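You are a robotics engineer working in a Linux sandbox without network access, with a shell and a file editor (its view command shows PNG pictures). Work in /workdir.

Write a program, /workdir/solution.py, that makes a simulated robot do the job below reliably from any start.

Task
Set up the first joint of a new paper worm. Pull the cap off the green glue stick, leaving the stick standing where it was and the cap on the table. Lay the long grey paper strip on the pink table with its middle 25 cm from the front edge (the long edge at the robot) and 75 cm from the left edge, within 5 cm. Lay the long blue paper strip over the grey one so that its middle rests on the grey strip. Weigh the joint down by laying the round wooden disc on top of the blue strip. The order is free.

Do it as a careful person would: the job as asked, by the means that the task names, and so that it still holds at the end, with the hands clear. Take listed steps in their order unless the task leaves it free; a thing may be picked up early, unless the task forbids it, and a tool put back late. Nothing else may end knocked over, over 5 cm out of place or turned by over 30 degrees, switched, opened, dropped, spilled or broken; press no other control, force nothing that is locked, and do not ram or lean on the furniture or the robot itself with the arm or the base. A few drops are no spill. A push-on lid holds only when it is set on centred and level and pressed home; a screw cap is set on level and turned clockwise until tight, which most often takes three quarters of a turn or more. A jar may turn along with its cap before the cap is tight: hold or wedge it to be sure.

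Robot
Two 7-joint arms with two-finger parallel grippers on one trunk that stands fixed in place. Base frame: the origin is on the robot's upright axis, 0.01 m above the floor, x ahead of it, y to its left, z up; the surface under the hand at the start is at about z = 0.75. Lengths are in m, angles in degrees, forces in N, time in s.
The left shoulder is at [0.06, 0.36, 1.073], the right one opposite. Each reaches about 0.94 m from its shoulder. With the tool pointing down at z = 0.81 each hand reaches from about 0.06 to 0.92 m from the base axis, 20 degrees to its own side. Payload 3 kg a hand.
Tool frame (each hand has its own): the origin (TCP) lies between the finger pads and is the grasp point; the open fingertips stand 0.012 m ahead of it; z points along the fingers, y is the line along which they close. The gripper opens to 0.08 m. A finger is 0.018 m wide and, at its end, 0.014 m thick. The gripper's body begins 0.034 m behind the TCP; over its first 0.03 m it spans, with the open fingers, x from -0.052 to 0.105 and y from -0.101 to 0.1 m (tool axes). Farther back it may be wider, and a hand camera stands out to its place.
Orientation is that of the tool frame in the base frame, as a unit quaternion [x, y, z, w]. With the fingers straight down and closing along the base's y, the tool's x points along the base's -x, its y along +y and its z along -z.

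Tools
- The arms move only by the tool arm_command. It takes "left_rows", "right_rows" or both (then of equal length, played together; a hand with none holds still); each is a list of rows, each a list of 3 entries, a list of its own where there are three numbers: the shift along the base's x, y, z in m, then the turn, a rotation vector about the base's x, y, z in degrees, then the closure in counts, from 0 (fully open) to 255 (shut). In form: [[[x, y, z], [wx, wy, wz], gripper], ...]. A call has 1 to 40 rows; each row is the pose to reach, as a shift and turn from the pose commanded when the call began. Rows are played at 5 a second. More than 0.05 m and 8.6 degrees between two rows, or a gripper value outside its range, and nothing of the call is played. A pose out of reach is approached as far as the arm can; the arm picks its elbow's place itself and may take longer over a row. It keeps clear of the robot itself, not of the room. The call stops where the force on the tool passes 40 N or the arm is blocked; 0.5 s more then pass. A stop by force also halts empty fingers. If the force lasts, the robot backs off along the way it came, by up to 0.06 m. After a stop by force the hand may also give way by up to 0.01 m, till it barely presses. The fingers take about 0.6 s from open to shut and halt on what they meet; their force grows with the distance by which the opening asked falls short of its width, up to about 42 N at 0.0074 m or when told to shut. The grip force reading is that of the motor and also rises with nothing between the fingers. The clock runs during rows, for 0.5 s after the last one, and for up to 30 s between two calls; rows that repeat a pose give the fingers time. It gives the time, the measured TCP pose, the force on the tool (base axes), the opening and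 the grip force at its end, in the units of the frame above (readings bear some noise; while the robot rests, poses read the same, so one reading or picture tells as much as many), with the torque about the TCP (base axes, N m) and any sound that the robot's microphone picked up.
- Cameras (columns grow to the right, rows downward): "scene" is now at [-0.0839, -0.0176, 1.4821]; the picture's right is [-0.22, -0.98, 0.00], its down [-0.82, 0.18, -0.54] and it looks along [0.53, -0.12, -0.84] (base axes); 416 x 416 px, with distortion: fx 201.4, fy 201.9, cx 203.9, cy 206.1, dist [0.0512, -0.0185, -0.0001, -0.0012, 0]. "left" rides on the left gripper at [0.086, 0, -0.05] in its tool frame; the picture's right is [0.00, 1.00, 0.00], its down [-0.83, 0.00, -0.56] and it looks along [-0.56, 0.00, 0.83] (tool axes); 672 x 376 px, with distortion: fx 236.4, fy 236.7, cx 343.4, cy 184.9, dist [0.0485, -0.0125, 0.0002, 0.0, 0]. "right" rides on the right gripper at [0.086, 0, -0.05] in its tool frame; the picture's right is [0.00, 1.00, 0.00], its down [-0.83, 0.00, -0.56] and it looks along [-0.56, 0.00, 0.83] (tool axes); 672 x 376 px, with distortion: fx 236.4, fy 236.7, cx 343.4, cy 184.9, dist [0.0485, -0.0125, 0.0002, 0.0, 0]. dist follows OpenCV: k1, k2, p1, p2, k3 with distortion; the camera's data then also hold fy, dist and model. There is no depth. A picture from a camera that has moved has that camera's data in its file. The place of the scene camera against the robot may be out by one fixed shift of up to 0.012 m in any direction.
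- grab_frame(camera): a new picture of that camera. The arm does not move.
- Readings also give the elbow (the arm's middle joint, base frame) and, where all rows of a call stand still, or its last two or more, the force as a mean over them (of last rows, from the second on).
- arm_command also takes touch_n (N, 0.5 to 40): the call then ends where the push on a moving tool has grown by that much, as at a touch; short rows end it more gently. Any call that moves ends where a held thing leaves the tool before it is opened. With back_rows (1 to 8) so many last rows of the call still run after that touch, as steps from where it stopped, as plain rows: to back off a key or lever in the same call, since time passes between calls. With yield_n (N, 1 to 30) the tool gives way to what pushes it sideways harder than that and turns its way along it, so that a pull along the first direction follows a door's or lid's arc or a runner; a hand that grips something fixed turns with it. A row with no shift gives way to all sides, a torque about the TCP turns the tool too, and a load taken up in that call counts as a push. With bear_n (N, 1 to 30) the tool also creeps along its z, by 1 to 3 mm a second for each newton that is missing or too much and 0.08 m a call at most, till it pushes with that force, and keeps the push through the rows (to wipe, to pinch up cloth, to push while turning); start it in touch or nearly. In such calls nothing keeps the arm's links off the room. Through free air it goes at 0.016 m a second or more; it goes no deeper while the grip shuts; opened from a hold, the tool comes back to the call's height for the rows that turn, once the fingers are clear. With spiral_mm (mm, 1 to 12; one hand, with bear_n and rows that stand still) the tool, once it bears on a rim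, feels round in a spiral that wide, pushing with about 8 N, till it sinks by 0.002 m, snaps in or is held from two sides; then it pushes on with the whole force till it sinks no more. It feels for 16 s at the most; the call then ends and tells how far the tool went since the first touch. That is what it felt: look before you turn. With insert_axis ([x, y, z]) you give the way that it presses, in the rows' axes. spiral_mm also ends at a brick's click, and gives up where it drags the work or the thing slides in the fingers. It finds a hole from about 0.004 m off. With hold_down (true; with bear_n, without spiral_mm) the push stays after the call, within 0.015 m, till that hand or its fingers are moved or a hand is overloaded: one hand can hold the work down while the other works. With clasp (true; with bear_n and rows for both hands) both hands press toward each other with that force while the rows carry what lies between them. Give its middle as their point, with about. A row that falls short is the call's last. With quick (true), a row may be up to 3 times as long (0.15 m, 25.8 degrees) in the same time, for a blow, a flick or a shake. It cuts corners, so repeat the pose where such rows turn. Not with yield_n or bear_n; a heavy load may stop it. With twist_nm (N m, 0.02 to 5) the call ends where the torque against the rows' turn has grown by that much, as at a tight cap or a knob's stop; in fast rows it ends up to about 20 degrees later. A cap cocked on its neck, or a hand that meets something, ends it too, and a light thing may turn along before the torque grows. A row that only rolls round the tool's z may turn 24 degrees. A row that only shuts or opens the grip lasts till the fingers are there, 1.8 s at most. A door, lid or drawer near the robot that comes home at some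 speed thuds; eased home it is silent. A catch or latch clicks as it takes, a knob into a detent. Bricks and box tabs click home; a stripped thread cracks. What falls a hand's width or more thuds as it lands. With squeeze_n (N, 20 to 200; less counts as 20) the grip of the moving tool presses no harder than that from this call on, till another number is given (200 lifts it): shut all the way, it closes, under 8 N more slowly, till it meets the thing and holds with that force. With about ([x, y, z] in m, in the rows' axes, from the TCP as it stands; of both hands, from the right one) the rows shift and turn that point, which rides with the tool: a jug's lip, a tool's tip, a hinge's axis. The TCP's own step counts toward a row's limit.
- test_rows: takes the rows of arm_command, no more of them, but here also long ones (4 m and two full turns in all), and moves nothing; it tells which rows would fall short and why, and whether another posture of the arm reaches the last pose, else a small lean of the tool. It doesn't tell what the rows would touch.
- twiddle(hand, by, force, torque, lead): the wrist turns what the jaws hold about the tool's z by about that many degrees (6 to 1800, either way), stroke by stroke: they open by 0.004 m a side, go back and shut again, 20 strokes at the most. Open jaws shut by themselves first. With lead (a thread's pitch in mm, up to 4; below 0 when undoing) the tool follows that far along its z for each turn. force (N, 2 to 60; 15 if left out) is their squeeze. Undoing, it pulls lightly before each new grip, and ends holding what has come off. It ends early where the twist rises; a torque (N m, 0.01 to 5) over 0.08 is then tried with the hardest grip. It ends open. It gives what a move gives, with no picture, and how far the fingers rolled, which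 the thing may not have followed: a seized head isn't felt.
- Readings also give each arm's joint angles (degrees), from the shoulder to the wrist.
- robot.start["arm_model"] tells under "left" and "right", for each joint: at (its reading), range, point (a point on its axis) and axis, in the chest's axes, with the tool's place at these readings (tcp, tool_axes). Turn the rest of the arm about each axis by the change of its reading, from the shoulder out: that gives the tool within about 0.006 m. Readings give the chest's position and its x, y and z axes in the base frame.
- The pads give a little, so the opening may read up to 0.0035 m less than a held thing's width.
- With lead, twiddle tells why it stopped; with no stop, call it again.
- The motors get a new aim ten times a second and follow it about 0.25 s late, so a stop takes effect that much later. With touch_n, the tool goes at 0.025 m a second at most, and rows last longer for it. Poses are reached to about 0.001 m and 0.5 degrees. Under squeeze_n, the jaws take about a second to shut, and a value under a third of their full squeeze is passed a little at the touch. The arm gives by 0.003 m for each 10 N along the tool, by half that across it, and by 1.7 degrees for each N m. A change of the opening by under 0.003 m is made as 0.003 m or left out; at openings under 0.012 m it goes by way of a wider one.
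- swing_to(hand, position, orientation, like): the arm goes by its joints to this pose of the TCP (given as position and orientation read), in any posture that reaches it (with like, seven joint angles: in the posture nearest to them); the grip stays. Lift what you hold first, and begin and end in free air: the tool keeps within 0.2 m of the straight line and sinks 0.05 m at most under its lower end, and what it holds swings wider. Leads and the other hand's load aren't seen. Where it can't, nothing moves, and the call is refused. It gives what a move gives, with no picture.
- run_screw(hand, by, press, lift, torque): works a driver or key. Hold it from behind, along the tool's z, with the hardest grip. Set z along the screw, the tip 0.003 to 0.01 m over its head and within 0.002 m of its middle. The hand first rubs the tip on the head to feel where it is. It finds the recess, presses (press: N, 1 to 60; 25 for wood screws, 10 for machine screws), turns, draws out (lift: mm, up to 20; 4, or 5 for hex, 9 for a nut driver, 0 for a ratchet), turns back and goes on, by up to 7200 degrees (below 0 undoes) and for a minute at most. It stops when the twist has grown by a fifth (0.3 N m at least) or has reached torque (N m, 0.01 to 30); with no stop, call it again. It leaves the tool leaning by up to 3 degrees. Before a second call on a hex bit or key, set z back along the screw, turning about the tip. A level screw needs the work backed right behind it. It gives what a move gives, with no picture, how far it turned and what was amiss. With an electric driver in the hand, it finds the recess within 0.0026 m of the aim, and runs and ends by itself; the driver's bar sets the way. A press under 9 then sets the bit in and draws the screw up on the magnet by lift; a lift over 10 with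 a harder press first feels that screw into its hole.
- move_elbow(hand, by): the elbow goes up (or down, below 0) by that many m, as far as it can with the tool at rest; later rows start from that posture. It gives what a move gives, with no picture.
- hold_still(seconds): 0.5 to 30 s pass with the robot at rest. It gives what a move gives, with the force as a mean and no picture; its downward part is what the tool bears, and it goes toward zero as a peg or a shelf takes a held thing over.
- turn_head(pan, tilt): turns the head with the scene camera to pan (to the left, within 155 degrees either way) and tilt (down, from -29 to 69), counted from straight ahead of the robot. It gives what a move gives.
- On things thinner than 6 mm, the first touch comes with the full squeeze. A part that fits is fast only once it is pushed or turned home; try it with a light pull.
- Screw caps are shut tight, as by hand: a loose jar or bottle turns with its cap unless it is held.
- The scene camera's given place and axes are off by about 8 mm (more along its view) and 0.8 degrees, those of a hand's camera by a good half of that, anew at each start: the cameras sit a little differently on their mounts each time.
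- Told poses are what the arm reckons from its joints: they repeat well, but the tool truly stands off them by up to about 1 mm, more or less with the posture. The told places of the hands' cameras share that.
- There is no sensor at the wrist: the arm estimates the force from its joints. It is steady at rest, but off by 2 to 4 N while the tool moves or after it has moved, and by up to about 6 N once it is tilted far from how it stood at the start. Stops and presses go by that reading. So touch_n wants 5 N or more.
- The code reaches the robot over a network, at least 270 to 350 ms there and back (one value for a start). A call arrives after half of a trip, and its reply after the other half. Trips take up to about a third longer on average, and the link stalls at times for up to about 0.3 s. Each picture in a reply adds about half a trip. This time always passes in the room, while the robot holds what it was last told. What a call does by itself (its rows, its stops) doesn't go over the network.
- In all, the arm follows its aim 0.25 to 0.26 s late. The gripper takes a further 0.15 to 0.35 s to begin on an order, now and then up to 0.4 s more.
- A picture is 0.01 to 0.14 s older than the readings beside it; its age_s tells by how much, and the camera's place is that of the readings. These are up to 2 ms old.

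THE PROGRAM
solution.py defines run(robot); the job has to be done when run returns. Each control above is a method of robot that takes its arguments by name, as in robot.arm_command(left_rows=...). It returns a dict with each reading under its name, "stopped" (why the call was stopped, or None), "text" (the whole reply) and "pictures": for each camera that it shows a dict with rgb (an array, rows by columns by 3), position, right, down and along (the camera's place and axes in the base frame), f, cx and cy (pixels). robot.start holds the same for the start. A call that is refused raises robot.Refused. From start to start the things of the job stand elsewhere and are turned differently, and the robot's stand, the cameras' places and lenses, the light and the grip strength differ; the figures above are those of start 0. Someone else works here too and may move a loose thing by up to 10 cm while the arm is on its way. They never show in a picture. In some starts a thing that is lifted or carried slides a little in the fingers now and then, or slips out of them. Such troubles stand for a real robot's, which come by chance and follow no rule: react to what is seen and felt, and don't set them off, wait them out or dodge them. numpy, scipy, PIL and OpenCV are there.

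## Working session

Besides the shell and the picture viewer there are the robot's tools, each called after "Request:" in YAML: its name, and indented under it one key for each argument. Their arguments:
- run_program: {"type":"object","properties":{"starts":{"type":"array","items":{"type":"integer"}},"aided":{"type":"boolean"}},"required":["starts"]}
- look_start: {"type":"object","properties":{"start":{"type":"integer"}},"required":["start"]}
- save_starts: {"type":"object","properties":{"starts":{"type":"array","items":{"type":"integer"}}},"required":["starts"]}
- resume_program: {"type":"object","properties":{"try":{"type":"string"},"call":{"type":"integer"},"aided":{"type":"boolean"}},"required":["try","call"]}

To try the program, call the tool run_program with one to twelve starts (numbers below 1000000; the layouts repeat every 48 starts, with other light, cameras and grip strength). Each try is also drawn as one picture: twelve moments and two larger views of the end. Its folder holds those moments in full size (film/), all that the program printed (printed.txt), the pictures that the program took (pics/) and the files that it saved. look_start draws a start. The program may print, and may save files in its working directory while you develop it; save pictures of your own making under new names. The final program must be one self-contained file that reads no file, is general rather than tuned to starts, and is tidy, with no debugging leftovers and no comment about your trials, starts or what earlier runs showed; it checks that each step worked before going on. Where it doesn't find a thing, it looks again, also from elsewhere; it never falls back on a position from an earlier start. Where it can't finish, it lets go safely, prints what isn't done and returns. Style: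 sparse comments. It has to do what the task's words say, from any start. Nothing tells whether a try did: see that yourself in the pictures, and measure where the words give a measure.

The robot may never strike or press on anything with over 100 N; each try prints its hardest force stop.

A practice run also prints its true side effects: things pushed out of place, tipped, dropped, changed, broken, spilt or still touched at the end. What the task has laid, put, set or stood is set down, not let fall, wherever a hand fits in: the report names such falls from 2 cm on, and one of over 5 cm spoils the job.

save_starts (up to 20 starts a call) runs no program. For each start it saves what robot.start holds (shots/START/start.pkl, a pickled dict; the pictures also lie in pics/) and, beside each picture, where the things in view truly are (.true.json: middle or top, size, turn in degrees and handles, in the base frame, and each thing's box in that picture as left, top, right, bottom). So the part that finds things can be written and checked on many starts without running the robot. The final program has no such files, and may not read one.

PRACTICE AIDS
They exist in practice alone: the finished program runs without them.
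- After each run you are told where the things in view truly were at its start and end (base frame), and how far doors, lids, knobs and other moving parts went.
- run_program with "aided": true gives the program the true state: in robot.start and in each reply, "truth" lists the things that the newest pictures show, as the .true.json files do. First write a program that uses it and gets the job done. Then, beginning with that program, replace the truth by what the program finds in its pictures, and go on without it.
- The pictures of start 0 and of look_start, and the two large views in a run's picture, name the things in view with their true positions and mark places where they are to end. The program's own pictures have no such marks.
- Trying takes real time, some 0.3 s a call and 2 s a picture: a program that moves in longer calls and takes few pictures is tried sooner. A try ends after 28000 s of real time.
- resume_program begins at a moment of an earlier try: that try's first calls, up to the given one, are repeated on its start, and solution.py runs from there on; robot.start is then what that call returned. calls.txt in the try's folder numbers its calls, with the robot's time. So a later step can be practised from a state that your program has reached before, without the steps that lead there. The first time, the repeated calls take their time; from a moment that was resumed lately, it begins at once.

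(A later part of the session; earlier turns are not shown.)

Request:
run_program:
  starts: [19,20,21,22,23,24,25,26,27,28,29,30]
  aided: true

```text
start 19: the program ran to its end; ended at 261 s after 131 calls; force stops 0; side effects: none; picture: runs/016_start19/film.png
truly, at the start (base frame, m): glue stick middle [0.696, -0.167, 0.801], turned -86.0 degrees; paper strip middle [0.761, 0.291, 0.759], its own corners [[0.908, 0.272, 0.759], [0.621, 0.34, 0.762], [0.615, 0.311, 0.761], [0.902, 0.243, 0.759]], 100% lying open; pink craft table top [0.703, 0.154, 0.758], turned -86.0 degrees; paper strip middle [0.731, 0.01, 0.758], its own corners [[0.814, 0.135, 0.759], [0.628, -0.098, 0.758], [0.648, -0.115, 0.758], [0.834, 0.119, 0.759]], 100% lying open; wooden disc middle [0.564, -0.283, 0.761], turned -170.0 degrees; glue cap middle [0.696, -0.167, 0.832], turned -86.0 degrees; paper circle middle [0.637, -0.252, 0.758], its own corners [[0.617, -0.234, 0.758], [0.619, -0.272, 0.758], [0.657, -0.269, 0.758], [0.655, -0.231, 0.758]], 100% lying open; paper slip middle [0.636, -0.372, 0.758], its own corners [[0.592, -0.325, 0.758], [0.606, -0.429, 0.758], [0.68, -0.419, 0.758], [0.665, -0.315, 0.758]], 100% lying open; glue stick knob middle [0.696, -0.167, 0.764], turned to -0.0 degrees (shut 0.0, open 360.0); mixing dish middle [0.77, -0.362, 0.769], turned -86.0 degrees; paint brush middle [0.829, -0.262, 0.761], turned 8.0 degrees; paint brush middle [0.831, -0.223, 0.761], turned -4.0 degrees; jar cap middle [0.809, -0.025, 0.792], turned -86.0 degrees; jar cap middle [0.833, 0.002, 0.792], turned -86.0 degrees; paint jar middle [0.809, -0.025, 0.777], turned -86.0 degrees; googly eye middle [0.897, -0.371, 0.763], turned 54.0 degrees
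truly, at the end (base frame, m): glue stick middle [0.696, -0.167, 0.801], turned -86.0 degrees; paper strip middle [0.504, 0.128, 0.758], its own corners [[0.638, 0.065, 0.759], [0.384, 0.218, 0.76], [0.37, 0.192, 0.76], [0.623, 0.04, 0.759]], 100% lying open; pink craft table top [0.703, 0.154, 0.758], turned -86.0 degrees; paper strip middle [0.504, 0.13, 0.758], its own corners [[0.571, 0.264, 0.759], [0.416, 0.01, 0.758], [0.437, -0.004, 0.758], [0.592, 0.251, 0.759]], 100% lying open; wooden disc middle [0.503, 0.129, 0.761], turned -139.0 degrees; paper slip middle [0.636, -0.372, 0.758], its own corners [[0.592, -0.325, 0.758], [0.606, -0.429, 0.758], [0.68, -0.419, 0.758], [0.665, -0.315, 0.758]], 100% lying open; paper circle middle [0.637, -0.252, 0.758], its own corners [[0.617, -0.234, 0.758], [0.619, -0.272, 0.758], [0.657, -0.269, 0.758], [0.655, -0.231, 0.758]], 100% lying open; mixing dish middle [0.77, -0.362, 0.769], turned -86.0 degrees
truly, parts that move: glue stick knob turns from 0 (shut) to 360 (open) degrees: -0 at the start, -0 to -0 on the way, 0 at the end; peg's sprung half turns from 0 (shut) to 14 (open) degrees: -0 at the start, -0 to -0 on the way, -0 at the end; peg's sprung half turns from 0 (shut) to 14 (open) degrees: -0 at the start, -0 to -0 on the way, -0 at the end; peg's sprung half turns from 0 (shut) to 14 (open) degrees: -0 at the start, -0 to -0 on the way, -0 at the end; glue slides from 0 (shut) to 4 (open) mm: -0 at the start, -0 to -0 on the way, -0 at the end
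done

start 20: the program ran to its end; ended at 238 s after 119 calls; force stops 0; side effects: none; picture: runs/016_start20/film.png
truly, at the start (base frame, m): glue stick middle [0.618, -0.257, 0.8], turned -90.0 degrees; paper strip middle [0.713, 0.196, 0.758], its own corners [[0.859, 0.167, 0.759], [0.576, 0.254, 0.762], [0.568, 0.225, 0.761], [0.851, 0.139, 0.758]], 100% lying open; pink craft table top [0.646, 0.063, 0.757], turned -90.0 degrees; paper strip middle [0.664, -0.082, 0.758], its own corners [[0.756, 0.036, 0.758], [0.555, -0.183, 0.758], [0.573, -0.201, 0.758], [0.774, 0.019, 0.758]], 100% lying open; wooden disc middle [0.386, -0.309, 0.76], turned -132.0 degrees; glue cap middle [0.618, -0.257, 0.831], turned -90.0 degrees; paper circle middle [0.553, -0.337, 0.758], its own corners [[0.534, -0.318, 0.758], [0.534, -0.356, 0.758], [0.572, -0.356, 0.758], [0.572, -0.318, 0.758]], 100% lying open; glue stick knob middle [0.618, -0.257, 0.763], turned to -0.0 degrees (shut 0.0, open 360.0); paper slip middle [0.544, -0.457, 0.758], its own corners [[0.503, -0.408, 0.758], [0.511, -0.512, 0.758], [0.584, -0.507, 0.758], [0.577, -0.402, 0.758]], 100% lying open; jar cap middle [0.749, -0.152, 0.792], turned -90.0 degrees; mixing dish middle [0.679, -0.456, 0.768], turned -90.0 degrees; paint brush middle [0.749, -0.322, 0.761], turned -8.0 degrees; jar cap middle [0.74, -0.122, 0.792], turned -90.0 degrees; paint jar middle [0.749, -0.152, 0.777], turned -90.0 degrees; paint brush middle [0.744, -0.36, 0.761], turned 4.0 degrees; paint jar middle [0.74, -0.122, 0.777], turned -90.0 degrees
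truly, at the end (base frame, m): glue stick middle [0.617, -0.257, 0.8], turned -90.0 degrees; paper strip middle [0.444, 0.05, 0.758], its own corners [[0.581, -0.007, 0.758], [0.321, 0.134, 0.76], [0.308, 0.107, 0.76], [0.568, -0.033, 0.758]], 100% lying open; pink craft table top [0.646, 0.063, 0.757], turned -90.0 degrees; paper strip middle [0.445, 0.052, 0.758], its own corners [[0.506, 0.188, 0.758], [0.362, -0.073, 0.758], [0.384, -0.086, 0.758], [0.528, 0.176, 0.758]], 100% lying open; wooden disc middle [0.442, 0.05, 0.761], turned -144.0 degrees; paper slip middle [0.544, -0.457, 0.758], its own corners [[0.503, -0.408, 0.758], [0.511, -0.512, 0.758], [0.584, -0.507, 0.758], [0.577, -0.402, 0.758]], 100% lying open; glue middle [0.617, -0.257, 0.804], slid to -0.0 (shut 0.0, open 0.004); mixing dish middle [0.679, -0.456, 0.768], turned -90.0 degrees; paper circle middle [0.553, -0.337, 0.758], its own corners [[0.534, -0.318, 0.758], [0.534, -0.356, 0.758], [0.572, -0.356, 0.758], [0.572, -0.318, 0.758]], 100% lying open; glue stick knob middle [0.617, -0.257, 0.763], turned to 0.0 degrees (shut 0.0, open 360.0); paint brush middle [0.744, -0.36, 0.761], turned 4.0 degrees; paint brush middle [0.749, -0.322, 0.761], turned -8.0 degrees; googly eye middle [0.805, -0.474, 0.763], turned 50.0 degrees; glue cap middle [0.587, -0.176, 0.769], turned -93.0 degrees; googly eye middle [0.809, -0.512, 0.763], turned 120.0 degrees; small tray middle [0.819, -0.486, 0.764], turned -90.0 degrees
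truly, parts that move: glue stick knob turns from 0 (shut) to 360 (open) degrees: -0 at the start, -0 to -0 on the way, 0 at the end; peg's sprung half turns from 0 (shut) to 14 (open) degrees: -0 at the start, -0 to -0 on the way, -0 at the end; peg's sprung half turns from 0 (shut) to 14 (open) degrees: -0 at the start, -0 to -0 on the way, -0 at the end; peg's sprung half turns from 0 (shut) to 14 (open) degrees: -0 at the start, -0 to -0 on the way, -0 at the end; stapler head turns from 4 (shut) to 0 (open) degrees: 4 at the start, 4 to 4 on the way, 4 at the end; lamp head turns from -20 (shut) to 70 (open) degrees: 27.6 at the start, 27.6 to 27.6 on the way, 27.6 at the end; glue slides from 0 (shut) to 4 (open) mm: -0 at the start, -0 to -0 on the way, -0 at the end
done

start 21: the program ran to its end; ended at 241 s after 119 calls; force stops 0; side effects: none; picture: runs/016_start21/film.png
truly, at the start (base frame, m): glue stick middle [0.62, -0.295, 0.806], turned -94.0 degrees; paper strip middle [0.751, 0.148, 0.764], its own corners [[0.893, 0.108, 0.764], [0.618, 0.217, 0.767], [0.608, 0.189, 0.766], [0.883, 0.081, 0.764]], 100% lying open; pink craft table top [0.673, 0.022, 0.763], turned -94.0 degrees; paper strip middle [0.68, -0.125, 0.763], its own corners [[0.781, -0.014, 0.764], [0.563, -0.217, 0.764], [0.58, -0.237, 0.764], [0.797, -0.032, 0.764]], 100% lying open; wooden disc middle [0.433, -0.367, 0.766], turned -152.0 degrees; glue cap middle [0.62, -0.295, 0.837], turned -94.0 degrees; paper circle middle [0.55, -0.371, 0.763], its own corners [[0.532, -0.35, 0.763], [0.53, -0.388, 0.763], [0.567, -0.391, 0.763], [0.57, -0.353, 0.763]], 100% lying open; glue stick knob middle [0.62, -0.295, 0.769], turned to -0.0 degrees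 (shut 0.0, open 360.0); paper slip middle [0.531, -0.49, 0.763], its own corners [[0.494, -0.437, 0.763], [0.494, -0.542, 0.763], [0.568, -0.542, 0.763], [0.568, -0.437, 0.763]], 100% lying open; mixing dish middle [0.666, -0.499, 0.774], turned -94.0 degrees; paint brush middle [0.746, -0.371, 0.767], turned -12.0 degrees; paint brush middle [0.739, -0.408, 0.767], turned 0.0 degrees; jar cap middle [0.759, -0.201, 0.797], turned -94.0 degrees; jar cap middle [0.753, -0.171, 0.797], turned -94.0 degrees; paint jar middle [0.759, -0.201, 0.782], turned -94.0 degrees; jar cap middle [0.782, -0.18, 0.797], turned -94.0 degrees
truly, at the end (base frame, m): glue stick middle [0.62, -0.296, 0.806], turned -94.0 degrees; paper strip middle [0.473, 0.045, 0.763], its own corners [[0.598, -0.035, 0.764], [0.367, 0.15, 0.765], [0.349, 0.126, 0.765], [0.58, -0.059, 0.764]], 100% lying open; pink craft table top [0.673, 0.022, 0.763], turned -94.0 degrees; paper strip middle [0.475, 0.046, 0.763], its own corners [[0.56, 0.169, 0.764], [0.371, -0.061, 0.764], [0.39, -0.078, 0.764], [0.579, 0.153, 0.764]], 100% lying open; wooden disc middle [0.472, 0.041, 0.766], turned -155.0 degrees; glue middle [0.62, -0.296, 0.809], slid to 0.0 (shut 0.0, open 0.004); paper circle middle [0.55, -0.371, 0.763], its own corners [[0.532, -0.35, 0.763], [0.53, -0.388, 0.763], [0.567, -0.391, 0.763], [0.57, -0.353, 0.763]], 100% lying open; paper slip middle [0.531, -0.49, 0.763], its own corners [[0.494, -0.437, 0.763], [0.494, -0.542, 0.763], [0.568, -0.542, 0.763], [0.568, -0.437, 0.763]], 100% lying open; mixing dish middle [0.666, -0.499, 0.774], turned -94.0 degrees; glue stick knob middle [0.62, -0.296, 0.769], turned to 0.0 degrees (shut 0.0, open 360.0); paint brush middle [0.739, -0.408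, 0.767], turned 0.0 degrees; paint brush middle [0.746, -0.371, 0.767], turned -12.0 degrees; glue cap middle [0.6, -0.213, 0.774], turned -94.0 degrees; googly eye middle [0.79, -0.526, 0.768], turned 46.0 degrees; jar cap middle [0.759, -0.201, 0.797], turned -94.0 degrees; small tray middle [0.803, -0.539, 0.77], turned -94.0 degrees
truly, parts that move: glue stick knob turns from 0 (shut) to 360 (open) degrees: -0 at the start, -0 to -0 on the way, 0 at the end; peg's sprung half turns from 0 (shut) to 14 (open) degrees: -0 at the start, -0 to -0 on the way, -0 at the end; peg's sprung half turns from 0 (shut) to 14 (open) degrees: -0 at the start, -0 to -0 on the way, -0 at the end; peg's sprung half turns from 0 (shut) to 14 (open) degrees: -0 at the start, -0 to -0 on the way, -0 at the end; glue slides from 0 (shut) to 4 (open) mm: -0 at the start, -0 to -0 on the way, 0 at the end
done

start 22: the program ran to its end; ended at 243 s after 120 calls; force stops 0; side effects: none; picture: runs/016_start22/film.png
truly, at the start (base frame, m): glue stick middle [0.622, -0.305, 0.8], turned -93.0 degrees; paper strip middle [0.747, 0.14, 0.758], its own corners [[0.89, 0.102, 0.758], [0.614, 0.207, 0.761], [0.604, 0.179, 0.76], [0.881, 0.074, 0.757]], 100% lying open; pink craft table top [0.671, 0.012, 0.757], turned -93.0 degrees; paper strip middle [0.68, -0.134, 0.757], its own corners [[0.779, -0.022, 0.758], [0.564, -0.228, 0.757], [0.581, -0.247, 0.757], [0.796, -0.04, 0.758]], 100% lying open; wooden disc middle [0.322, -0.114, 0.76], turned -73.0 degrees; glue cap middle [0.622, -0.305, 0.831], turned -93.0 degrees; paper circle middle [0.553, -0.381, 0.757], its own corners [[0.535, -0.361, 0.757], [0.533, -0.399, 0.757], [0.571, -0.401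, 0.757], [0.573, -0.363, 0.757]], 100% lying open; paper slip middle [0.536, -0.5, 0.757], its own corners [[0.498, -0.448, 0.757], [0.499, -0.553, 0.757], [0.573, -0.553, 0.757], [0.572, -0.448, 0.757]], 100% lying open; glue stick knob middle [0.622, -0.305, 0.763], turned to -0.0 degrees (shut 0.0, open 360.0); mixing dish middle [0.67, -0.508, 0.767], turned -93.0 degrees; paint brush middle [0.742, -0.416, 0.76], turned 1.0 degrees; paint brush middle [0.749, -0.379, 0.76], turned -11.0 degrees; pen cap middle [0.569, 0.375, 0.763], turned -175.0 degrees; jar cap middle [0.76, -0.209, 0.791], turned -93.0 degrees; peg's sprung half middle [0.666, 0.397, 0.767], turned to -0.0 degrees (shut 0.0, open 14.0); googly eye middle [0.795, -0.534, 0.762], turned 47.0 degrees
truly, at the end (base frame, m): glue stick middle [0.624, -0.305, 0.8], turned -93.0 degrees; paper strip middle [0.475, 0.025, 0.757], its own corners [[0.6, -0.055, 0.758], [0.37, 0.13, 0.759], [0.352, 0.106, 0.759], [0.582, -0.079, 0.758]], 100% lying open; pink craft table top [0.671, 0.012, 0.757], turned -93.0 degrees; paper strip middle [0.479, 0.025, 0.757], its own corners [[0.563, 0.149, 0.758], [0.376, -0.083, 0.757], [0.395, -0.1, 0.757], [0.582, 0.132, 0.758]], 100% lying open; wooden disc middle [0.476, 0.026, 0.76], turned -72.0 degrees; glue middle [0.624, -0.305, 0.803], slid to -0.0 (shut 0.0, open 0.004); paper circle middle [0.553, -0.381, 0.757], its own corners [[0.535, -0.361, 0.757], [0.533, -0.399, 0.757], [0.571, -0.401, 0.757], [0.573, -0.363, 0.757]], 100% lying open; paper slip middle [0.536, -0.5, 0.757], its own corners [[0.498, -0.448, 0.757], [0.499, -0.553, 0.757], [0.573, -0.553, 0.757], [0.572, -0.448, 0.757]], 100% lying open; glue stick knob middle [0.624, -0.305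, 0.763], turned to 0.0 degrees (shut 0.0, open 360.0); mixing dish middle [0.67, -0.508, 0.767], turned -93.0 degrees; paint brush middle [0.742, -0.416, 0.76], turned 1.0 degrees; paint brush middle [0.749, -0.379, 0.76], turned -11.0 degrees; glue cap middle [0.6, -0.225, 0.768], turned -94.0 degrees; googly eye middle [0.795, -0.534, 0.762], turned 47.0 degrees; jar cap middle [0.76, -0.209, 0.791], turned -93.0 degrees; small tray middle [0.808, -0.547, 0.764], turned -93.0 degrees
truly, parts that move: glue stick knob turns from 0 (shut) to 360 (open) degrees: -0 at the start, -0 to -0 on the way, 0 at the end; peg's sprung half turns from 0 (shut) to 14 (open) degrees: -0 at the start, -0 to -0 on the way, -0 at the end; glue slides from 0 (shut) to 4 (open) mm: -0 at the start, -0 to -0 on the way, -0 at the end
done

start 23: the program ran to its end; ended at 256 s after 135 calls; force stops 0; side effects: none; picture: runs/016_start23/film.png
truly, at the start (base frame, m): glue stick middle [0.722, -0.107, 0.796], turned -85.0 degrees; paper strip middle [0.784, 0.351, 0.754], its own corners [[0.931, 0.333, 0.754], [0.643, 0.399, 0.757], [0.637, 0.37, 0.756], [0.926, 0.304, 0.754]], 100% lying open; pink craft table top [0.727, 0.214, 0.753], turned -85.0 degrees; paper strip middle [0.756, 0.07, 0.754], its own corners [[0.838, 0.195, 0.754], [0.654, -0.039, 0.754], [0.673, -0.055, 0.754], [0.858, 0.179, 0.754]], 100% lying open; wooden disc middle [0.409, -0.245, 0.756], turned 155.0 degrees; glue cap middle [0.722, -0.107, 0.827], turned -85.0 degrees; paper circle middle [0.664, -0.192, 0.753], its own corners [[0.643, -0.175, 0.753], [0.646, -0.213, 0.753], [0.684, -0.21, 0.753], [0.681, -0.172, 0.753]], 100% lying open; paper slip middle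 [0.663, -0.313, 0.753], its own corners [[0.619, -0.266, 0.753], [0.634, -0.37, 0.753], [0.707, -0.359, 0.753], [0.692, -0.255, 0.753]], 100% lying open; glue stick knob middle [0.722, -0.107, 0.759], turned to -0.0 degrees (shut 0.0, open 360.0); pen cap middle [0.576, 0.559, 0.759], turned -167.0 degrees; mixing dish middle [0.798, -0.302, 0.764], turned -85.0 degrees; peg's sprung half middle [0.669, 0.595, 0.764], turned to -0.0 degrees (shut 0.0, open 14.0); felt pen middle [0.563, 0.611, 0.759], turned -167.0 degrees; clothes peg middle [0.666, 0.6, 0.757], turned -65.0 degrees; paint brush middle [0.858, -0.163, 0.757], turned -3.0 degrees; paint brush middle [0.856, -0.201, 0.757], turned 9.0 degrees
truly, at the end (base frame, m): glue stick middle [0.723, -0.109, 0.796], turned -85.0 degrees; paper strip middle [0.528, 0.192, 0.753], its own corners [[0.663, 0.13, 0.754], [0.408, 0.28, 0.755], [0.394, 0.254, 0.755], [0.648, 0.104, 0.754]], 100% lying open; pink craft table top [0.727, 0.214, 0.753], turned -85.0 degrees; paper strip middle [0.53, 0.191, 0.753], its own corners [[0.596, 0.325, 0.754], [0.442, 0.071, 0.754], [0.463, 0.057, 0.754], [0.618, 0.312, 0.754]], 100% lying open; wooden disc middle [0.529, 0.192, 0.757], turned 158.0 degrees; paper slip middle [0.663, -0.313, 0.753], its own corners [[0.619, -0.266, 0.753], [0.634, -0.37, 0.753], [0.707, -0.359, 0.753], [0.692, -0.255, 0.753]], 100% lying open; mixing dish middle [0.798, -0.302, 0.764], turned -85.0 degrees; paper circle middle [0.664, -0.192, 0.753], its own corners [[0.643, -0.175, 0.753], [0.646, -0.213, 0.753], [0.684, -0.21, 0.753], [0.681, -0.172, 0.753]], 100% lying open; glue middle [0.723, -0.109, 0.799], slid to 0.0 (shut 0.0, open 0.004); glue cap middle [0.697, -0.036, 0.764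], turned -85.0 degrees; glue stick knob middle [0.723, -0.109, 0.759], turned to 0.1 degrees (shut 0.0, open 360.0)
truly, parts that move: glue stick knob turns from 0 (shut) to 360 (open) degrees: -0 at the start, -0 to 0.1 on the way, 0.1 at the end; peg's sprung half turns from 0 (shut) to 14 (open) degrees: -0 at the start, -0 to -0 on the way, -0 at the end; peg's sprung half turns from 0 (shut) to 14 (open) degrees: -0 at the start, -0 to -0 on the way, -0 at the end; peg's sprung half turns from 0 (shut) to 14 (open) degrees: -0 at the start, -0 to -0 on the way, -0 at the end; glue slides from 0 (shut) to 4 (open) mm: 0 at the start, 0 to 0 on the way, 0 at the end
the disc slipped out
done

start 24: the program ran to its end; ended at 281 s after 137 calls; force stops 0; side effects: none; picture: runs/016_start24/film.png
truly, at the start (base frame, m): glue stick middle [0.625, -0.249, 0.8], turned -91.0 degrees; paper strip middle [0.731, 0.201, 0.758], its own corners [[0.875, 0.169, 0.758], [0.595, 0.263, 0.761], [0.586, 0.234, 0.76], [0.867, 0.141, 0.757]], 100% lying open; pink craft table top [0.66, 0.07, 0.757], turned -91.0 degrees; paper strip middle [0.675, -0.075, 0.757], its own corners [[0.77, 0.041, 0.758], [0.563, -0.174, 0.757], [0.581, -0.193, 0.757], [0.787, 0.023, 0.758]], 100% lying open; wooden disc middle [0.261, -0.032, 0.76], turned 177.0 degrees; glue cap middle [0.625, -0.249, 0.831], turned -91.0 degrees; paper circle middle [0.558, -0.328, 0.757], its own corners [[0.539, -0.309, 0.757], [0.539, -0.347, 0.757], [0.577, -0.347, 0.757], [0.577, -0.309, 0.757]], 100% lying open; glue stick knob middle [0.625, -0.249, 0.763], turned to -0.0 degrees (shut 0.0, open 360.0); paper slip middle [0.546, -0.448, 0.757], its own corners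 [[0.506, -0.397, 0.757], [0.512, -0.502, 0.757], [0.586, -0.498, 0.757], [0.58, -0.393, 0.757]], 100% lying open; jar cap middle [0.776, -0.093, 0.791], turned -91.0 degrees; jar cap middle [0.75, -0.118, 0.791], turned -91.0 degrees; paint jar middle [0.776, -0.093, 0.776], turned -91.0 degrees; paint jar middle [0.75, -0.118, 0.776], turned -91.0 degrees; jar cap middle [0.78, -0.126, 0.791], turned -91.0 degrees; jar cap middle [0.804, -0.107, 0.791], turned -91.0 degrees; jar cap middle [0.758, -0.147, 0.791], turned -91.0 degrees
truly, at the end (base frame, m): glue stick middle [0.626, -0.249, 0.8], turned -91.0 degrees; paper strip middle [0.464, 0.073, 0.757], its own corners [[0.592, -0.003, 0.758], [0.354, 0.173, 0.759], [0.337, 0.149, 0.759], [0.575, -0.027, 0.758]], 100% lying open; pink craft table top [0.66, 0.07, 0.757], turned -91.0 degrees; paper strip middle [0.465, 0.074, 0.757], its own corners [[0.544, 0.202, 0.758], [0.366, -0.038, 0.757], [0.386, -0.054, 0.757], [0.563, 0.186, 0.758]], 100% lying open; wooden disc middle [0.463, 0.073, 0.76], turned 136.0 degrees; paper slip middle [0.546, -0.448, 0.757], its own corners [[0.506, -0.397, 0.757], [0.512, -0.502, 0.757], [0.586, -0.498, 0.757], [0.58, -0.393, 0.757]], 100% lying open; glue middle [0.626, -0.249, 0.803], slid to 0.0 (shut 0.0, open 0.004); mixing dish middle [0.681, -0.45, 0.767], turned -91.0 degrees; paper circle middle [0.558, -0.328, 0.757], its own corners [[0.539, -0.309, 0.757], [0.539, -0.347, 0.757], [0.577, -0.347, 0.757], [0.577, -0.309, 0.757]], 100% lying open; glue stick knob middle [0.626, -0.249, 0.763], turned to 0.0 degrees (shut 0.0, open 360.0); paint brush middle [0.749, -0.355, 0.76], turned 3.0 degrees; paint brush middle [0.754, -0.317, 0.76], turned -9.0 degrees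; googly eye middle [0.807, -0.471, 0.762], turned 49.0 degrees; glue cap middle [0.599, -0.175, 0.768], turned -91.0 degrees; googly eye middle [0.81, -0.509, 0.762], turned 119.0 degrees; small tray middle [0.82, -0.483, 0.764], turned -91.0 degrees
truly, parts that move: glue stick knob turns from 0 (shut) to 360 (open) degrees: -0 at the start, -0 to -0 on the way, 0 at the end; peg's sprung half turns from 0 (shut) to 14 (open) degrees: -0 at the start, -0 to -0 on the way, -0 at the end; peg's sprung half turns from 0 (shut) to 14 (open) degrees: -0 at the start, -0 to -0 on the way, -0 at the end; peg's sprung half turns from 0 (shut) to 14 (open) degrees: -0 at the start, -0 to -0 on the way, -0 at the end; glue slides from 0 (shut) to 4 (open) mm: 0 at the start, 0 to 0 on the way, 0 at the end
trouble: the disc is not between the fingers
done

start 25: the program ran to its end; ended at 297 s after 153 calls; force stops 0; side effects: none; picture: runs/016_start25/film.png
truly, at the start (base frame, m): glue stick middle [0.686, -0.251, 0.803], turned -86.0 degrees; paper strip middle [0.749, 0.208, 0.761], its own corners [[0.896, 0.189, 0.761], [0.608, 0.256, 0.764], [0.602, 0.227, 0.763], [0.89, 0.16, 0.761]], 100% lying open; pink craft table top [0.691, 0.071, 0.76], turned -86.0 degrees; paper strip middle [0.72, -0.073, 0.76], its own corners [[0.803, 0.052, 0.761], [0.618, -0.182, 0.761], [0.638, -0.199, 0.761], [0.822, 0.036, 0.761]], 100% lying open; wooden disc middle [0.539, -0.183, 0.763], turned 175.0 degrees; glue cap middle [0.686, -0.251, 0.834], turned -86.0 degrees; paper circle middle [0.628, -0.336, 0.76], its own corners [[0.607, -0.318, 0.76], [0.61, -0.356, 0.76], [0.648, -0.353, 0.76], [0.645, -0.315, 0.76]], 100% lying open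; glue stick knob middle [0.686, -0.251, 0.766], turned to -0.0 degrees (shut 0.0, open 360.0); paper slip middle [0.627, -0.456, 0.76], its own corners [[0.583, -0.41, 0.76], [0.598, -0.513, 0.76], [0.671, -0.503, 0.76], [0.656, -0.399, 0.76]], 100% lying open; jar cap middle [0.822, -0.081, 0.794], turned -86.0 degrees; jar cap middle [0.799, -0.108, 0.794], turned -86.0 degrees; paint jar middle [0.822, -0.081, 0.779], turned -86.0 degrees; paint jar middle [0.799, -0.108, 0.779], turned -86.0 degrees; jar cap middle [0.829, -0.113, 0.794], turned -86.0 degrees; pen cap middle [0.541, 0.415, 0.766], turned -167.0 degrees; jar cap middle [0.851, -0.092, 0.794], turned -86.0 degrees
truly, at the end (base frame, m): glue stick middle [0.688, -0.251, 0.803], turned -86.0 degrees; paper strip middle [0.492, 0.048, 0.76], its own corners [[0.626, -0.015, 0.761], [0.373, 0.138, 0.762], [0.358, 0.111, 0.762], [0.612, -0.04, 0.761]], 100% lying open; pink craft table top [0.691, 0.071, 0.76], turned -86.0 degrees; paper strip middle [0.494, 0.047, 0.76], its own corners [[0.561, 0.181, 0.761], [0.407, -0.073, 0.761], [0.428, -0.087, 0.761], [0.582, 0.168, 0.761]], 100% lying open; wooden disc middle [0.492, 0.047, 0.763], turned 155.0 degrees; paper slip middle [0.627, -0.456, 0.76], its own corners [[0.583, -0.41, 0.76], [0.598, -0.513, 0.76], [0.671, -0.503, 0.76], [0.656, -0.399, 0.76]], 100% lying open; paper circle middle [0.628, -0.336, 0.76], its own corners [[0.607, -0.318, 0.76], [0.61, -0.356, 0.76], [0.648, -0.353, 0.76], [0.645, -0.315, 0.76]], 100% lying open; glue middle [0.688, -0.251, 0.806], slid to -0.0 (shut 0.0, open 0.004); mixing dish middle [0.762, -0.446, 0.771], turned -86.0 degrees; glue stick knob middle [0.688, -0.251, 0.766], turned to 0.0 degrees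 (shut 0.0, open 360.0); glue cap middle [0.658, -0.177, 0.771], turned -91.0 degrees; paint brush middle [0.82, -0.345, 0.764], turned 8.0 degrees; paint brush middle [0.822, -0.306, 0.764], turned -4.0 degrees; pen cap middle [0.541, 0.415, 0.766], turned -167.0 degrees; googly eye middle [0.889, -0.454, 0.765], turned 54.0 degrees; googly eye middle [0.896, -0.491, 0.765], turned 124.0 degrees
truly, parts that move: glue stick knob turns from 0 (shut) to 360 (open) degrees: -0 at the start, -0 to -0 on the way, 0 at the end; peg's sprung half turns from 0 (shut) to 14 (open) degrees: -0 at the start, -0 to -0 on the way, -0 at the end; peg's sprung half turns from 0 (shut) to 14 (open) degrees: -0 at the start, -0 to -0 on the way, -0 at the end; peg's sprung half turns from 0 (shut) to 14 (open) degrees: -0 at the start, -0 to -0 on the way, -0 at the end; stapler head turns from 4 (shut) to 0 (open) degrees: 4 at the start, 4 to 4 on the way, 4 at the end; glue slides from 0 (shut) to 4 (open) mm: -0 at the start, -0 to -0 on the way, -0 at the end
trouble: the disc is not between the fingers
done

start 26: the program ran to its end; ended at 249 s after 120 calls; force stops 0; side effects: none; picture: runs/016_start26/film.png
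truly, at the start (base frame, m): glue stick middle [0.625, -0.293, 0.809], turned -93.0 degrees; paper strip middle [0.747, 0.154, 0.767], its own corners [[0.89, 0.116, 0.767], [0.613, 0.22, 0.77], [0.604, 0.191, 0.769], [0.881, 0.089, 0.767]], 100% lying open; pink craft table top [0.672, 0.025, 0.766], turned -93.0 degrees; paper strip middle [0.682, -0.121, 0.767], its own corners [[0.78, -0.008, 0.767], [0.567, -0.216, 0.767], [0.584, -0.235, 0.767], [0.797, -0.026, 0.767]], 100% lying open; wooden disc middle [0.254, -0.134, 0.769], turned 131.0 degrees; glue cap middle [0.625, -0.293, 0.84], turned -93.0 degrees; paper circle middle [0.556, -0.369, 0.766], its own corners [[0.538, -0.349, 0.766], [0.536, -0.387, 0.766], [0.574, -0.389, 0.766], [0.576, -0.351, 0.766]], 100% lying open; paper slip middle [0.54, -0.489, 0.766], its own corners [[0.502, -0.437, 0.766], [0.504, -0.542, 0.766], [0.578, -0.541, 0.766], [0.576, -0.436, 0.766]], 100% lying open; glue stick knob middle [0.625, -0.293, 0.772], turned to -0.0 degrees (shut 0.0, open 360.0); mixing dish middle [0.675, -0.496, 0.777], turned -93.0 degrees; jar cap middle [0.782, -0.142, 0.8], turned -93.0 degrees; jar cap middle [0.755, -0.166, 0.8], turned -93.0 degrees; pen cap middle [0.567, 0.387, 0.772], turned -174.0 degrees; paint jar middle [0.782, -0.142, 0.785], turned -93.0 degrees; paint jar middle [0.755, -0.166, 0.785], turned -93.0 degrees; jar cap middle [0.809, -0.156, 0.8], turned -93.0 degrees
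truly, at the end (base frame, m): glue stick middle [0.626, -0.293, 0.809], turned -93.0 degrees; paper strip middle [0.472, 0.018, 0.766], its own corners [[0.605, -0.049, 0.767], [0.356, 0.111, 0.768], [0.34, 0.086, 0.768], [0.589, -0.074, 0.767]], 100% lying open; pink craft table top [0.672, 0.025, 0.766], turned -93.0 degrees; paper strip middle [0.473, 0.018, 0.766], its own corners [[0.544, 0.15, 0.767], [0.382, -0.1, 0.767], [0.402, -0.114, 0.767], [0.564, 0.136, 0.767]], 100% lying open; wooden disc middle [0.472, 0.019, 0.77], turned 167.0 degrees; glue middle [0.626, -0.293, 0.812], slid to -0.0 (shut 0.0, open 0.004); paper circle middle [0.556, -0.369, 0.766], its own corners [[0.538, -0.349, 0.766], [0.536, -0.387, 0.766], [0.574, -0.389, 0.766], [0.576, -0.351, 0.766]], 100% lying open; paper slip middle [0.54, -0.489, 0.766], its own corners [[0.502, -0.437, 0.766], [0.504, -0.542, 0.766], [0.578, -0.541, 0.766], [0.576, -0.436, 0.766]], 100% lying open; mixing dish middle [0.675, -0.496, 0.777], turned -93.0 degrees; glue stick knob middle [0.626, -0.293, 0.772], turned to 0.0 degrees (shut 0.0, open 360.0); paint brush middle [0.746, -0.403, 0.77], turned 1.0 degrees; glue cap middle [0.588, -0.228, 0.777], turned -93.0 degrees; paint brush middle [0.753, -0.366, 0.77], turned -11.0 degrees; googly eye middle [0.8, -0.52, 0.771], turned 47.0 degrees; jar cap middle [0.762, -0.196, 0.8], turned -93.0 degrees; small tray middle [0.813, -0.533, 0.773], turned -93.0 degrees
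truly, parts that move: glue stick knob turns from 0 (shut) to 360 (open) degrees: -0 at the start, -0 to -0 on the way, 0 at the end; peg's sprung half turns from 0 (shut) to 14 (open) degrees: -0 at the start, -0 to -0 on the way, -0 at the end; stapler head turns from 4 (shut) to 0 (open) degrees: 4 at the start, 4 to 4 on the way, 4 at the end; peg's sprung half turns from 0 (shut) to 14 (open) degrees: -0 at the start, -0 to -0 on the way, -0 at the end; peg's sprung half turns from 0 (shut) to 14 (open) degrees: -0 at the start, -0 to -0 on the way, -0 at the end; glue slides from 0 (shut) to 4 (open) mm: -0 at the start, -0 to -0 on the way, -0 at the end
done

start 27: the program ran to its end; ended at 263 s after 139 calls; force stops 0; side effects: none; picture: runs/016_start27/film.png
truly, at the start (base frame, m): glue stick middle [0.648, -0.236, 0.801], turned -94.0 degrees; paper strip middle [0.775, 0.209, 0.759], its own corners [[0.918, 0.17, 0.759], [0.642, 0.277, 0.762], [0.632, 0.249, 0.762], [0.908, 0.143, 0.759]], 100% lying open; pink craft table top [0.699, 0.082, 0.758], turned -94.0 degrees; paper strip middle [0.707, -0.065, 0.759], its own corners [[0.806, 0.047, 0.759], [0.591, -0.158, 0.759], [0.608, -0.177, 0.759], [0.823, 0.029, 0.759]], 100% lying open; wooden disc middle [0.42, -0.203, 0.761], turned -110.0 degrees; glue cap middle [0.648, -0.236, 0.832], turned -94.0 degrees; paper circle middle [0.579, -0.312, 0.758], its own corners [[0.561, -0.291, 0.758], [0.558, -0.329, 0.758], [0.596, -0.332, 0.758], [0.599, -0.294, 0.758]], 100% lying open; paper slip middle [0.561, -0.431, 0.758], its own corners [[0.524, -0.378, 0.758], [0.524, -0.483, 0.758], [0.598, -0.483, 0.758], [0.598, -0.378, 0.758]], 100% lying open; glue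 stick knob middle [0.648, -0.236, 0.764], turned to -0.0 degrees (shut 0.0, open 360.0); mixing dish middle [0.696, -0.439, 0.769], turned -94.0 degrees; paint brush middle [0.775, -0.31, 0.762], turned -12.0 degrees; paint brush middle [0.768, -0.347, 0.762], turned 0.0 degrees; jar cap middle [0.807, -0.087, 0.793], turned -94.0 degrees; pen cap middle [0.598, 0.444, 0.764], turned -175.0 degrees; jar cap middle [0.786, -0.14, 0.793], turned -94.0 degrees; jar cap middle [0.78, -0.11, 0.793], turned -94.0 degrees
truly, at the end (base frame, m): glue stick middle [0.648, -0.236, 0.801], turned -94.0 degrees; paper strip middle [0.498, 0.116, 0.759], its own corners [[0.623, 0.037, 0.759], [0.391, 0.22, 0.761], [0.374, 0.196, 0.761], [0.606, 0.013, 0.759]], 100% lying open; pink craft table top [0.699, 0.082, 0.758], turned -94.0 degrees; paper strip middle [0.499, 0.118, 0.759], its own corners [[0.582, 0.243, 0.759], [0.398, 0.008, 0.759], [0.418, -0.008, 0.759], [0.601, 0.227, 0.759]], 100% lying open; wooden disc middle [0.497, 0.12, 0.762], turned -149.0 degrees; paper slip middle [0.561, -0.431, 0.758], its own corners [[0.524, -0.378, 0.758], [0.524, -0.483, 0.758], [0.598, -0.483, 0.758], [0.598, -0.378, 0.758]], 100% lying open; mixing dish middle [0.696, -0.439, 0.769], turned -94.0 degrees; paper circle middle [0.579, -0.312, 0.758], its own corners [[0.561, -0.291, 0.758], [0.558, -0.329, 0.758], [0.596, -0.332, 0.758], [0.599, -0.294, 0.758]], 100% lying open; glue middle [0.648, -0.236, 0.805], slid to -0.0 (shut 0.0, open 0.004); glue stick knob middle [0.648, -0.236, 0.764], turned to 0.0 degrees (shut 0.0, open 360.0); paint brush middle [0.768, -0.347, 0.762], turned 0.0 degrees; paint brush middle [0.775, -0.31, 0.762], turned -12.0 degrees; googly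 eye middle [0.82, -0.465, 0.764], turned 46.0 degrees; googly eye middle [0.822, -0.503, 0.764], turned 116.0 degrees; glue cap middle [0.626, -0.153, 0.77], turned -97.0 degrees; small tray middle [0.834, -0.478, 0.765], turned -94.0 degrees
truly, parts that move: glue stick knob turns from 0 (shut) to 360 (open) degrees: -0 at the start, -0 to -0 on the way, 0 at the end; peg's sprung half turns from 0 (shut) to 14 (open) degrees: -0 at the start, -0 to -0 on the way, -0 at the end; peg's sprung half turns from 0 (shut) to 14 (open) degrees: -0 at the start, -0 to -0 on the way, -0 at the end; peg's sprung half turns from 0 (shut) to 14 (open) degrees: -0 at the start, -0 to -0 on the way, -0 at the end; stapler head turns from 4 (shut) to 0 (open) degrees: 4 at the start, 4 to 4 on the way, 4 at the end; glue slides from 0 (shut) to 4 (open) mm: -0 at the start, -0 to -0 on the way, -0 at the end
done

start 28: the program ran to its end; ended at 338 s after 178 calls; force stops 0; side effects: none; picture: runs/016_start28/film.png
truly, at the start (base frame, m): glue stick middle [0.653, -0.318, 0.801], turned -96.0 degrees; paper strip middle [0.795, 0.122, 0.759], its own corners [[0.937, 0.078, 0.759], [0.665, 0.194, 0.762], [0.654, 0.166, 0.761], [0.926, 0.051, 0.759]], 100% lying open; pink craft table top [0.715, -0.003, 0.758], turned -96.0 degrees; paper strip middle [0.717, -0.149, 0.759], its own corners [[0.821, -0.041, 0.759], [0.598, -0.239, 0.759], [0.614, -0.258, 0.759], [0.837, -0.06, 0.759]], 100% lying open; wooden disc middle [0.444, -0.035, 0.761], turned 122.0 degrees; glue cap middle [0.653, -0.318, 0.832], turned -96.0 degrees; glue stick knob middle [0.653, -0.318, 0.764], turned to -0.0 degrees (shut 0.0, open 360.0); paper circle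 middle [0.58, -0.392, 0.758], its own corners [[0.563, -0.371, 0.758], [0.56, -0.409, 0.758], [0.597, -0.412, 0.758], [0.601, -0.374, 0.758]], 100% lying open; pen cap middle [0.627, 0.363, 0.764], turned -177.0 degrees; jar cap middle [0.794, -0.228, 0.792], turned -96.0 degrees; paper slip middle [0.559, -0.51, 0.758], its own corners [[0.523, -0.456, 0.758], [0.52, -0.561, 0.758], [0.594, -0.563, 0.758], [0.597, -0.459, 0.758]], 100% lying open; jar cap middle [0.789, -0.197, 0.792], turned -96.0 degrees; paint jar middle [0.794, -0.228, 0.778], turned -96.0 degrees; paint jar middle [0.789, -0.197, 0.778], turned -96.0 degrees; paint brush middle [0.777, -0.397, 0.762], turned -14.0 degrees; jar cap middle [0.818, -0.208, 0.792], turned -96.0 degrees
truly, at the end (base frame, m): glue stick middle [0.653, -0.318, 0.801], turned -96.0 degrees; paper strip middle [0.513, -0.003, 0.759], its own corners [[0.642, -0.076, 0.759], [0.401, 0.096, 0.76], [0.385, 0.071, 0.76], [0.626, -0.1, 0.759]], 100% lying open; pink craft table top [0.715, -0.003, 0.758], turned -96.0 degrees; paper strip middle [0.516, -0.004, 0.759], its own corners [[0.592, 0.124, 0.759], [0.42, -0.119, 0.759], [0.44, -0.134, 0.759], [0.612, 0.109, 0.759]], 100% lying open; wooden disc middle [0.515, -0.007, 0.762], turned 156.0 degrees; glue middle [0.653, -0.318, 0.804], slid to -0.0 (shut 0.0, open 0.004); paper circle middle [0.58, -0.392, 0.758], its own corners [[0.563, -0.371, 0.758], [0.56, -0.409, 0.758], [0.597, -0.412, 0.758], [0.601, -0.374, 0.758]], 100% lying open; paper slip middle [0.559, -0.51, 0.758], its own corners [[0.523, -0.456, 0.758], [0.52, -0.561, 0.758], [0.594, -0.563, 0.758], [0.597, -0.459, 0.758]], 100% lying open; glue stick knob middle [0.653, -0.318, 0.764], turned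 to 0.0 degrees (shut 0.0, open 360.0); mixing dish middle [0.693, -0.523, 0.769], turned -96.0 degrees; glue cap middle [0.613, -0.24, 0.77], turned -96.0 degrees; paint brush middle [0.768, -0.434, 0.762], turned -2.0 degrees; paint brush middle [0.777, -0.397, 0.762], turned -14.0 degrees; jar cap middle [0.794, -0.228, 0.792], turned -96.0 degrees; googly eye middle [0.817, -0.554, 0.763], turned 44.0 degrees; paint jar middle [0.794, -0.228, 0.778], turned -96.0 degrees
truly, parts that move: glue stick knob turns from 0 (shut) to 360 (open) degrees: -0 at the start, -0 to -0 on the way, 0 at the end; peg's sprung half turns from 0 (shut) to 14 (open) degrees: -0 at the start, -0 to -0 on the way, -0 at the end; peg's sprung half turns from 0 (shut) to 14 (open) degrees: -0 at the start, -0 to -0 on the way, -0 at the end; peg's sprung half turns from 0 (shut) to 14 (open) degrees: -0 at the start, -0 to -0 on the way, -0 at the end; glue slides from 0 (shut) to 4 (open) mm: -0 at the start, -0 to -0 on the way, -0 at the end
trouble: no way for both hands to the glue stick
trouble: no way for both hands to the glue stick
done

start 29: the program ran to its end; ended at 259 s after 132 calls; force stops 0; side effects: none; picture: runs/016_start29/film.png
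truly, at the start (base frame, m): glue stick middle [0.653, -0.204, 0.812], turned -89.0 degrees; paper strip middle [0.745, 0.25, 0.77], its own corners [[0.891, 0.222, 0.77], [0.608, 0.307, 0.773], [0.6, 0.278, 0.772], [0.883, 0.194, 0.77]], 100% lying open; pink craft table top [0.679, 0.117, 0.769], turned -89.0 degrees; paper strip middle [0.698, -0.028, 0.77], its own corners [[0.789, 0.091, 0.77], [0.59, -0.131, 0.77], [0.608, -0.149, 0.77], [0.807, 0.074, 0.77]], 100% lying open; wooden disc middle [0.321, -0.179, 0.772], turned -34.0 degrees; glue cap middle [0.653, -0.204, 0.843], turned -89.0 degrees; paper circle middle [0.59, -0.285, 0.769], its own corners [[0.57, -0.266, 0.769], [0.571, -0.304, 0.769], [0.609, -0.303, 0.769], [0.608, -0.265, 0.769]], 100% lying open; paper slip middle [0.581, -0.405, 0.769], its own corners [[0.54, -0.355, 0.769], [0.549, -0.46, 0.769], [0.622, -0.454, 0.769], [0.614, -0.349, 0.769]], 100% lying open; mixing dish middle [0.716, -0.403, 0.78], turned -89.0 degrees; glue stick knob middle [0.653, -0.204, 0.775], turned to -0.0 degrees (shut 0.0, open 360.0); paint brush middle [0.781, -0.306, 0.773], turned 5.0 degrees; paint brush middle [0.785, -0.268, 0.773], turned -7.0 degrees; googly eye middle [0.842, -0.419, 0.774], turned 51.0 degrees; jar cap middle [0.783, -0.098, 0.803], turned -89.0 degrees; pen cap middle [0.551, 0.47, 0.775], turned -170.0 degrees; googly eye middle [0.847, -0.457, 0.774], turned 121.0 degrees
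truly, at the end (base frame, m): glue stick middle [0.653, -0.203, 0.812], turned -89.0 degrees; paper strip middle [0.475, 0.125, 0.77], its own corners [[0.605, 0.054, 0.77], [0.362, 0.221, 0.771], [0.346, 0.196, 0.771], [0.59, 0.03, 0.77]], 100% lying open; pink craft table top [0.679, 0.117, 0.769], turned -89.0 degrees; paper strip middle [0.48, 0.123, 0.77], its own corners [[0.555, 0.252, 0.77], [0.385, 0.008, 0.77], [0.405, -0.008, 0.77], [0.575, 0.238, 0.77]], 100% lying open; wooden disc middle [0.478, 0.124, 0.773], turned -29.0 degrees; paper slip middle [0.581, -0.405, 0.769], its own corners [[0.54, -0.355, 0.769], [0.549, -0.46, 0.769], [0.622, -0.454, 0.769], [0.614, -0.349, 0.769]], 100% lying open; mixing dish middle [0.716, -0.403, 0.78], turned -89.0 degrees; paper circle middle [0.59, -0.285, 0.769], its own corners [[0.57, -0.266, 0.769], [0.571, -0.304, 0.769], [0.609, -0.303, 0.769], [0.608, -0.265, 0.769]], 100% lying open; glue middle [0.653, -0.203, 0.815], slid to -0.0 (shut 0.0, open 0.004); glue stick knob middle [0.653, -0.203, 0.775], turned to 0.0 degrees (shut 0.0, open 360.0); paint brush middle [0.781, -0.306, 0.773], turned 5.0 degrees; googly eye middle [0.847, -0.457, 0.774], turned 121.0 degrees; googly eye middle [0.842, -0.419, 0.774], turned 51.0 degrees; glue cap middle [0.624, -0.12, 0.781], turned -91.0 degrees
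truly, parts that move: glue stick knob turns from 0 (shut) to 360 (open) degrees: -0 at the start, -0 to -0 on the way, 0 at the end; peg's sprung half turns from 0 (shut) to 14 (open) degrees: -0 at the start, -0 to -0 on the way, -0 at the end; peg's sprung half turns from 0 (shut) to 14 (open) degrees: -0 at the start, -0 to -0 on the way, -0 at the end; peg's sprung half turns from 0 (shut) to 14 (open) degrees: -0 at the start, -0 to -0 on the way, -0 at the end; stapler head turns from 4 (shut) to 0 (open) degrees: 4 at the start, 4 to 4 on the way, 4 at the end; glue slides from 0 (shut) to 4 (open) mm: -0 at the start, -0 to -0 on the way, -0 at the end
done

start 30: the program ran to its end; ended at 359 s after 192 calls; force stops 0; side effects: none; picture: runs/016_start30/film.png
truly, at the start (base frame, m): glue stick middle [0.686, -0.24, 0.811], turned -91.0 degrees; paper strip middle [0.789, 0.211, 0.769], its own corners [[0.934, 0.18, 0.769], [0.653, 0.272, 0.772], [0.644, 0.243, 0.771], [0.926, 0.152, 0.769]], 100% lying open; pink craft table top [0.719, 0.08, 0.768], turned -91.0 degrees; paper strip middle [0.735, -0.066, 0.769], its own corners [[0.829, 0.051, 0.769], [0.625, -0.165, 0.769], [0.642, -0.184, 0.769], [0.847, 0.034, 0.769]], 100% lying open; wooden disc middle [0.422, -0.145, 0.771], turned -84.0 degrees; glue cap middle [0.686, -0.24, 0.842], turned -91.0 degrees; paper circle middle [0.62, -0.319, 0.768], its own corners [[0.602, -0.3, 0.768], [0.601, -0.338, 0.768], [0.639, -0.338, 0.768], [0.64, -0.3, 0.768]], 100% lying open; paper slip middle [0.609, -0.439, 0.768], its own corners [[0.569, -0.389, 0.768], [0.575, -0.494, 0.768], [0.649, -0.489, 0.768], [0.643, -0.384, 0.768]], 100% lying open; glue stick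 knob middle [0.686, -0.24, 0.774], turned to -0.0 degrees (shut 0.0, open 360.0); pen cap middle [0.6, 0.437, 0.774], turned -172.0 degrees
truly, at the end (base frame, m): glue stick middle [0.687, -0.239, 0.811], turned -91.0 degrees; paper strip middle [0.518, 0.081, 0.768], its own corners [[0.648, 0.009, 0.769], [0.405, 0.177, 0.77], [0.388, 0.152, 0.77], [0.632, -0.015, 0.769]], 100% lying open; pink craft table top [0.719, 0.08, 0.768], turned -91.0 degrees; paper strip middle [0.521, 0.081, 0.768], its own corners [[0.593, 0.212, 0.769], [0.428, -0.036, 0.769], [0.449, -0.051, 0.769], [0.614, 0.197, 0.769]], 100% lying open; wooden disc middle [0.517, 0.083, 0.772], turned -60.0 degrees; paper slip middle [0.609, -0.439, 0.768], its own corners [[0.569, -0.389, 0.768], [0.575, -0.494, 0.768], [0.649, -0.489, 0.768], [0.643, -0.384, 0.768]], 100% lying open; paper circle middle [0.62, -0.319, 0.768], its own corners [[0.602, -0.3, 0.768], [0.601, -0.338, 0.768], [0.639, -0.338, 0.768], [0.64, -0.3, 0.768]], 100% lying open; mixing dish middle [0.744, -0.44, 0.779], turned -91.0 degrees; glue middle [0.687, -0.239, 0.814], slid to -0.0 (shut 0.0, open 0.004); glue stick knob middle [0.687, -0.239, 0.774], turned to 0.0 degrees (shut 0.0, open 360.0); paint brush middle [0.811, -0.345, 0.772], turned 3.0 degrees
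truly, parts that move: glue stick knob turns from 0 (shut) to 360 (open) degrees: -0 at the start, -0 to -0 on the way, 0 at the end; peg's sprung half turns from 0 (shut) to 14 (open) degrees: -0 at the start, -0 to -0 on the way, -0 at the end; peg's sprung half turns from 0 (shut) to 14 (open) degrees: -0 at the start, -0 to -0 on the way, -0 at the end; peg's sprung half turns from 0 (shut) to 14 (open) degrees: -0 at the start, -0 to -0 on the way, -0 at the end; stapler head turns from 4 (shut) to 0 (open) degrees: 4 at the start, 4 to 4 on the way, 4 at the end; glue slides from 0 (shut) to 4 (open) mm: -0 at the start, -0 to -0 on the way, -0 at the end
the disc slipped out
done
```

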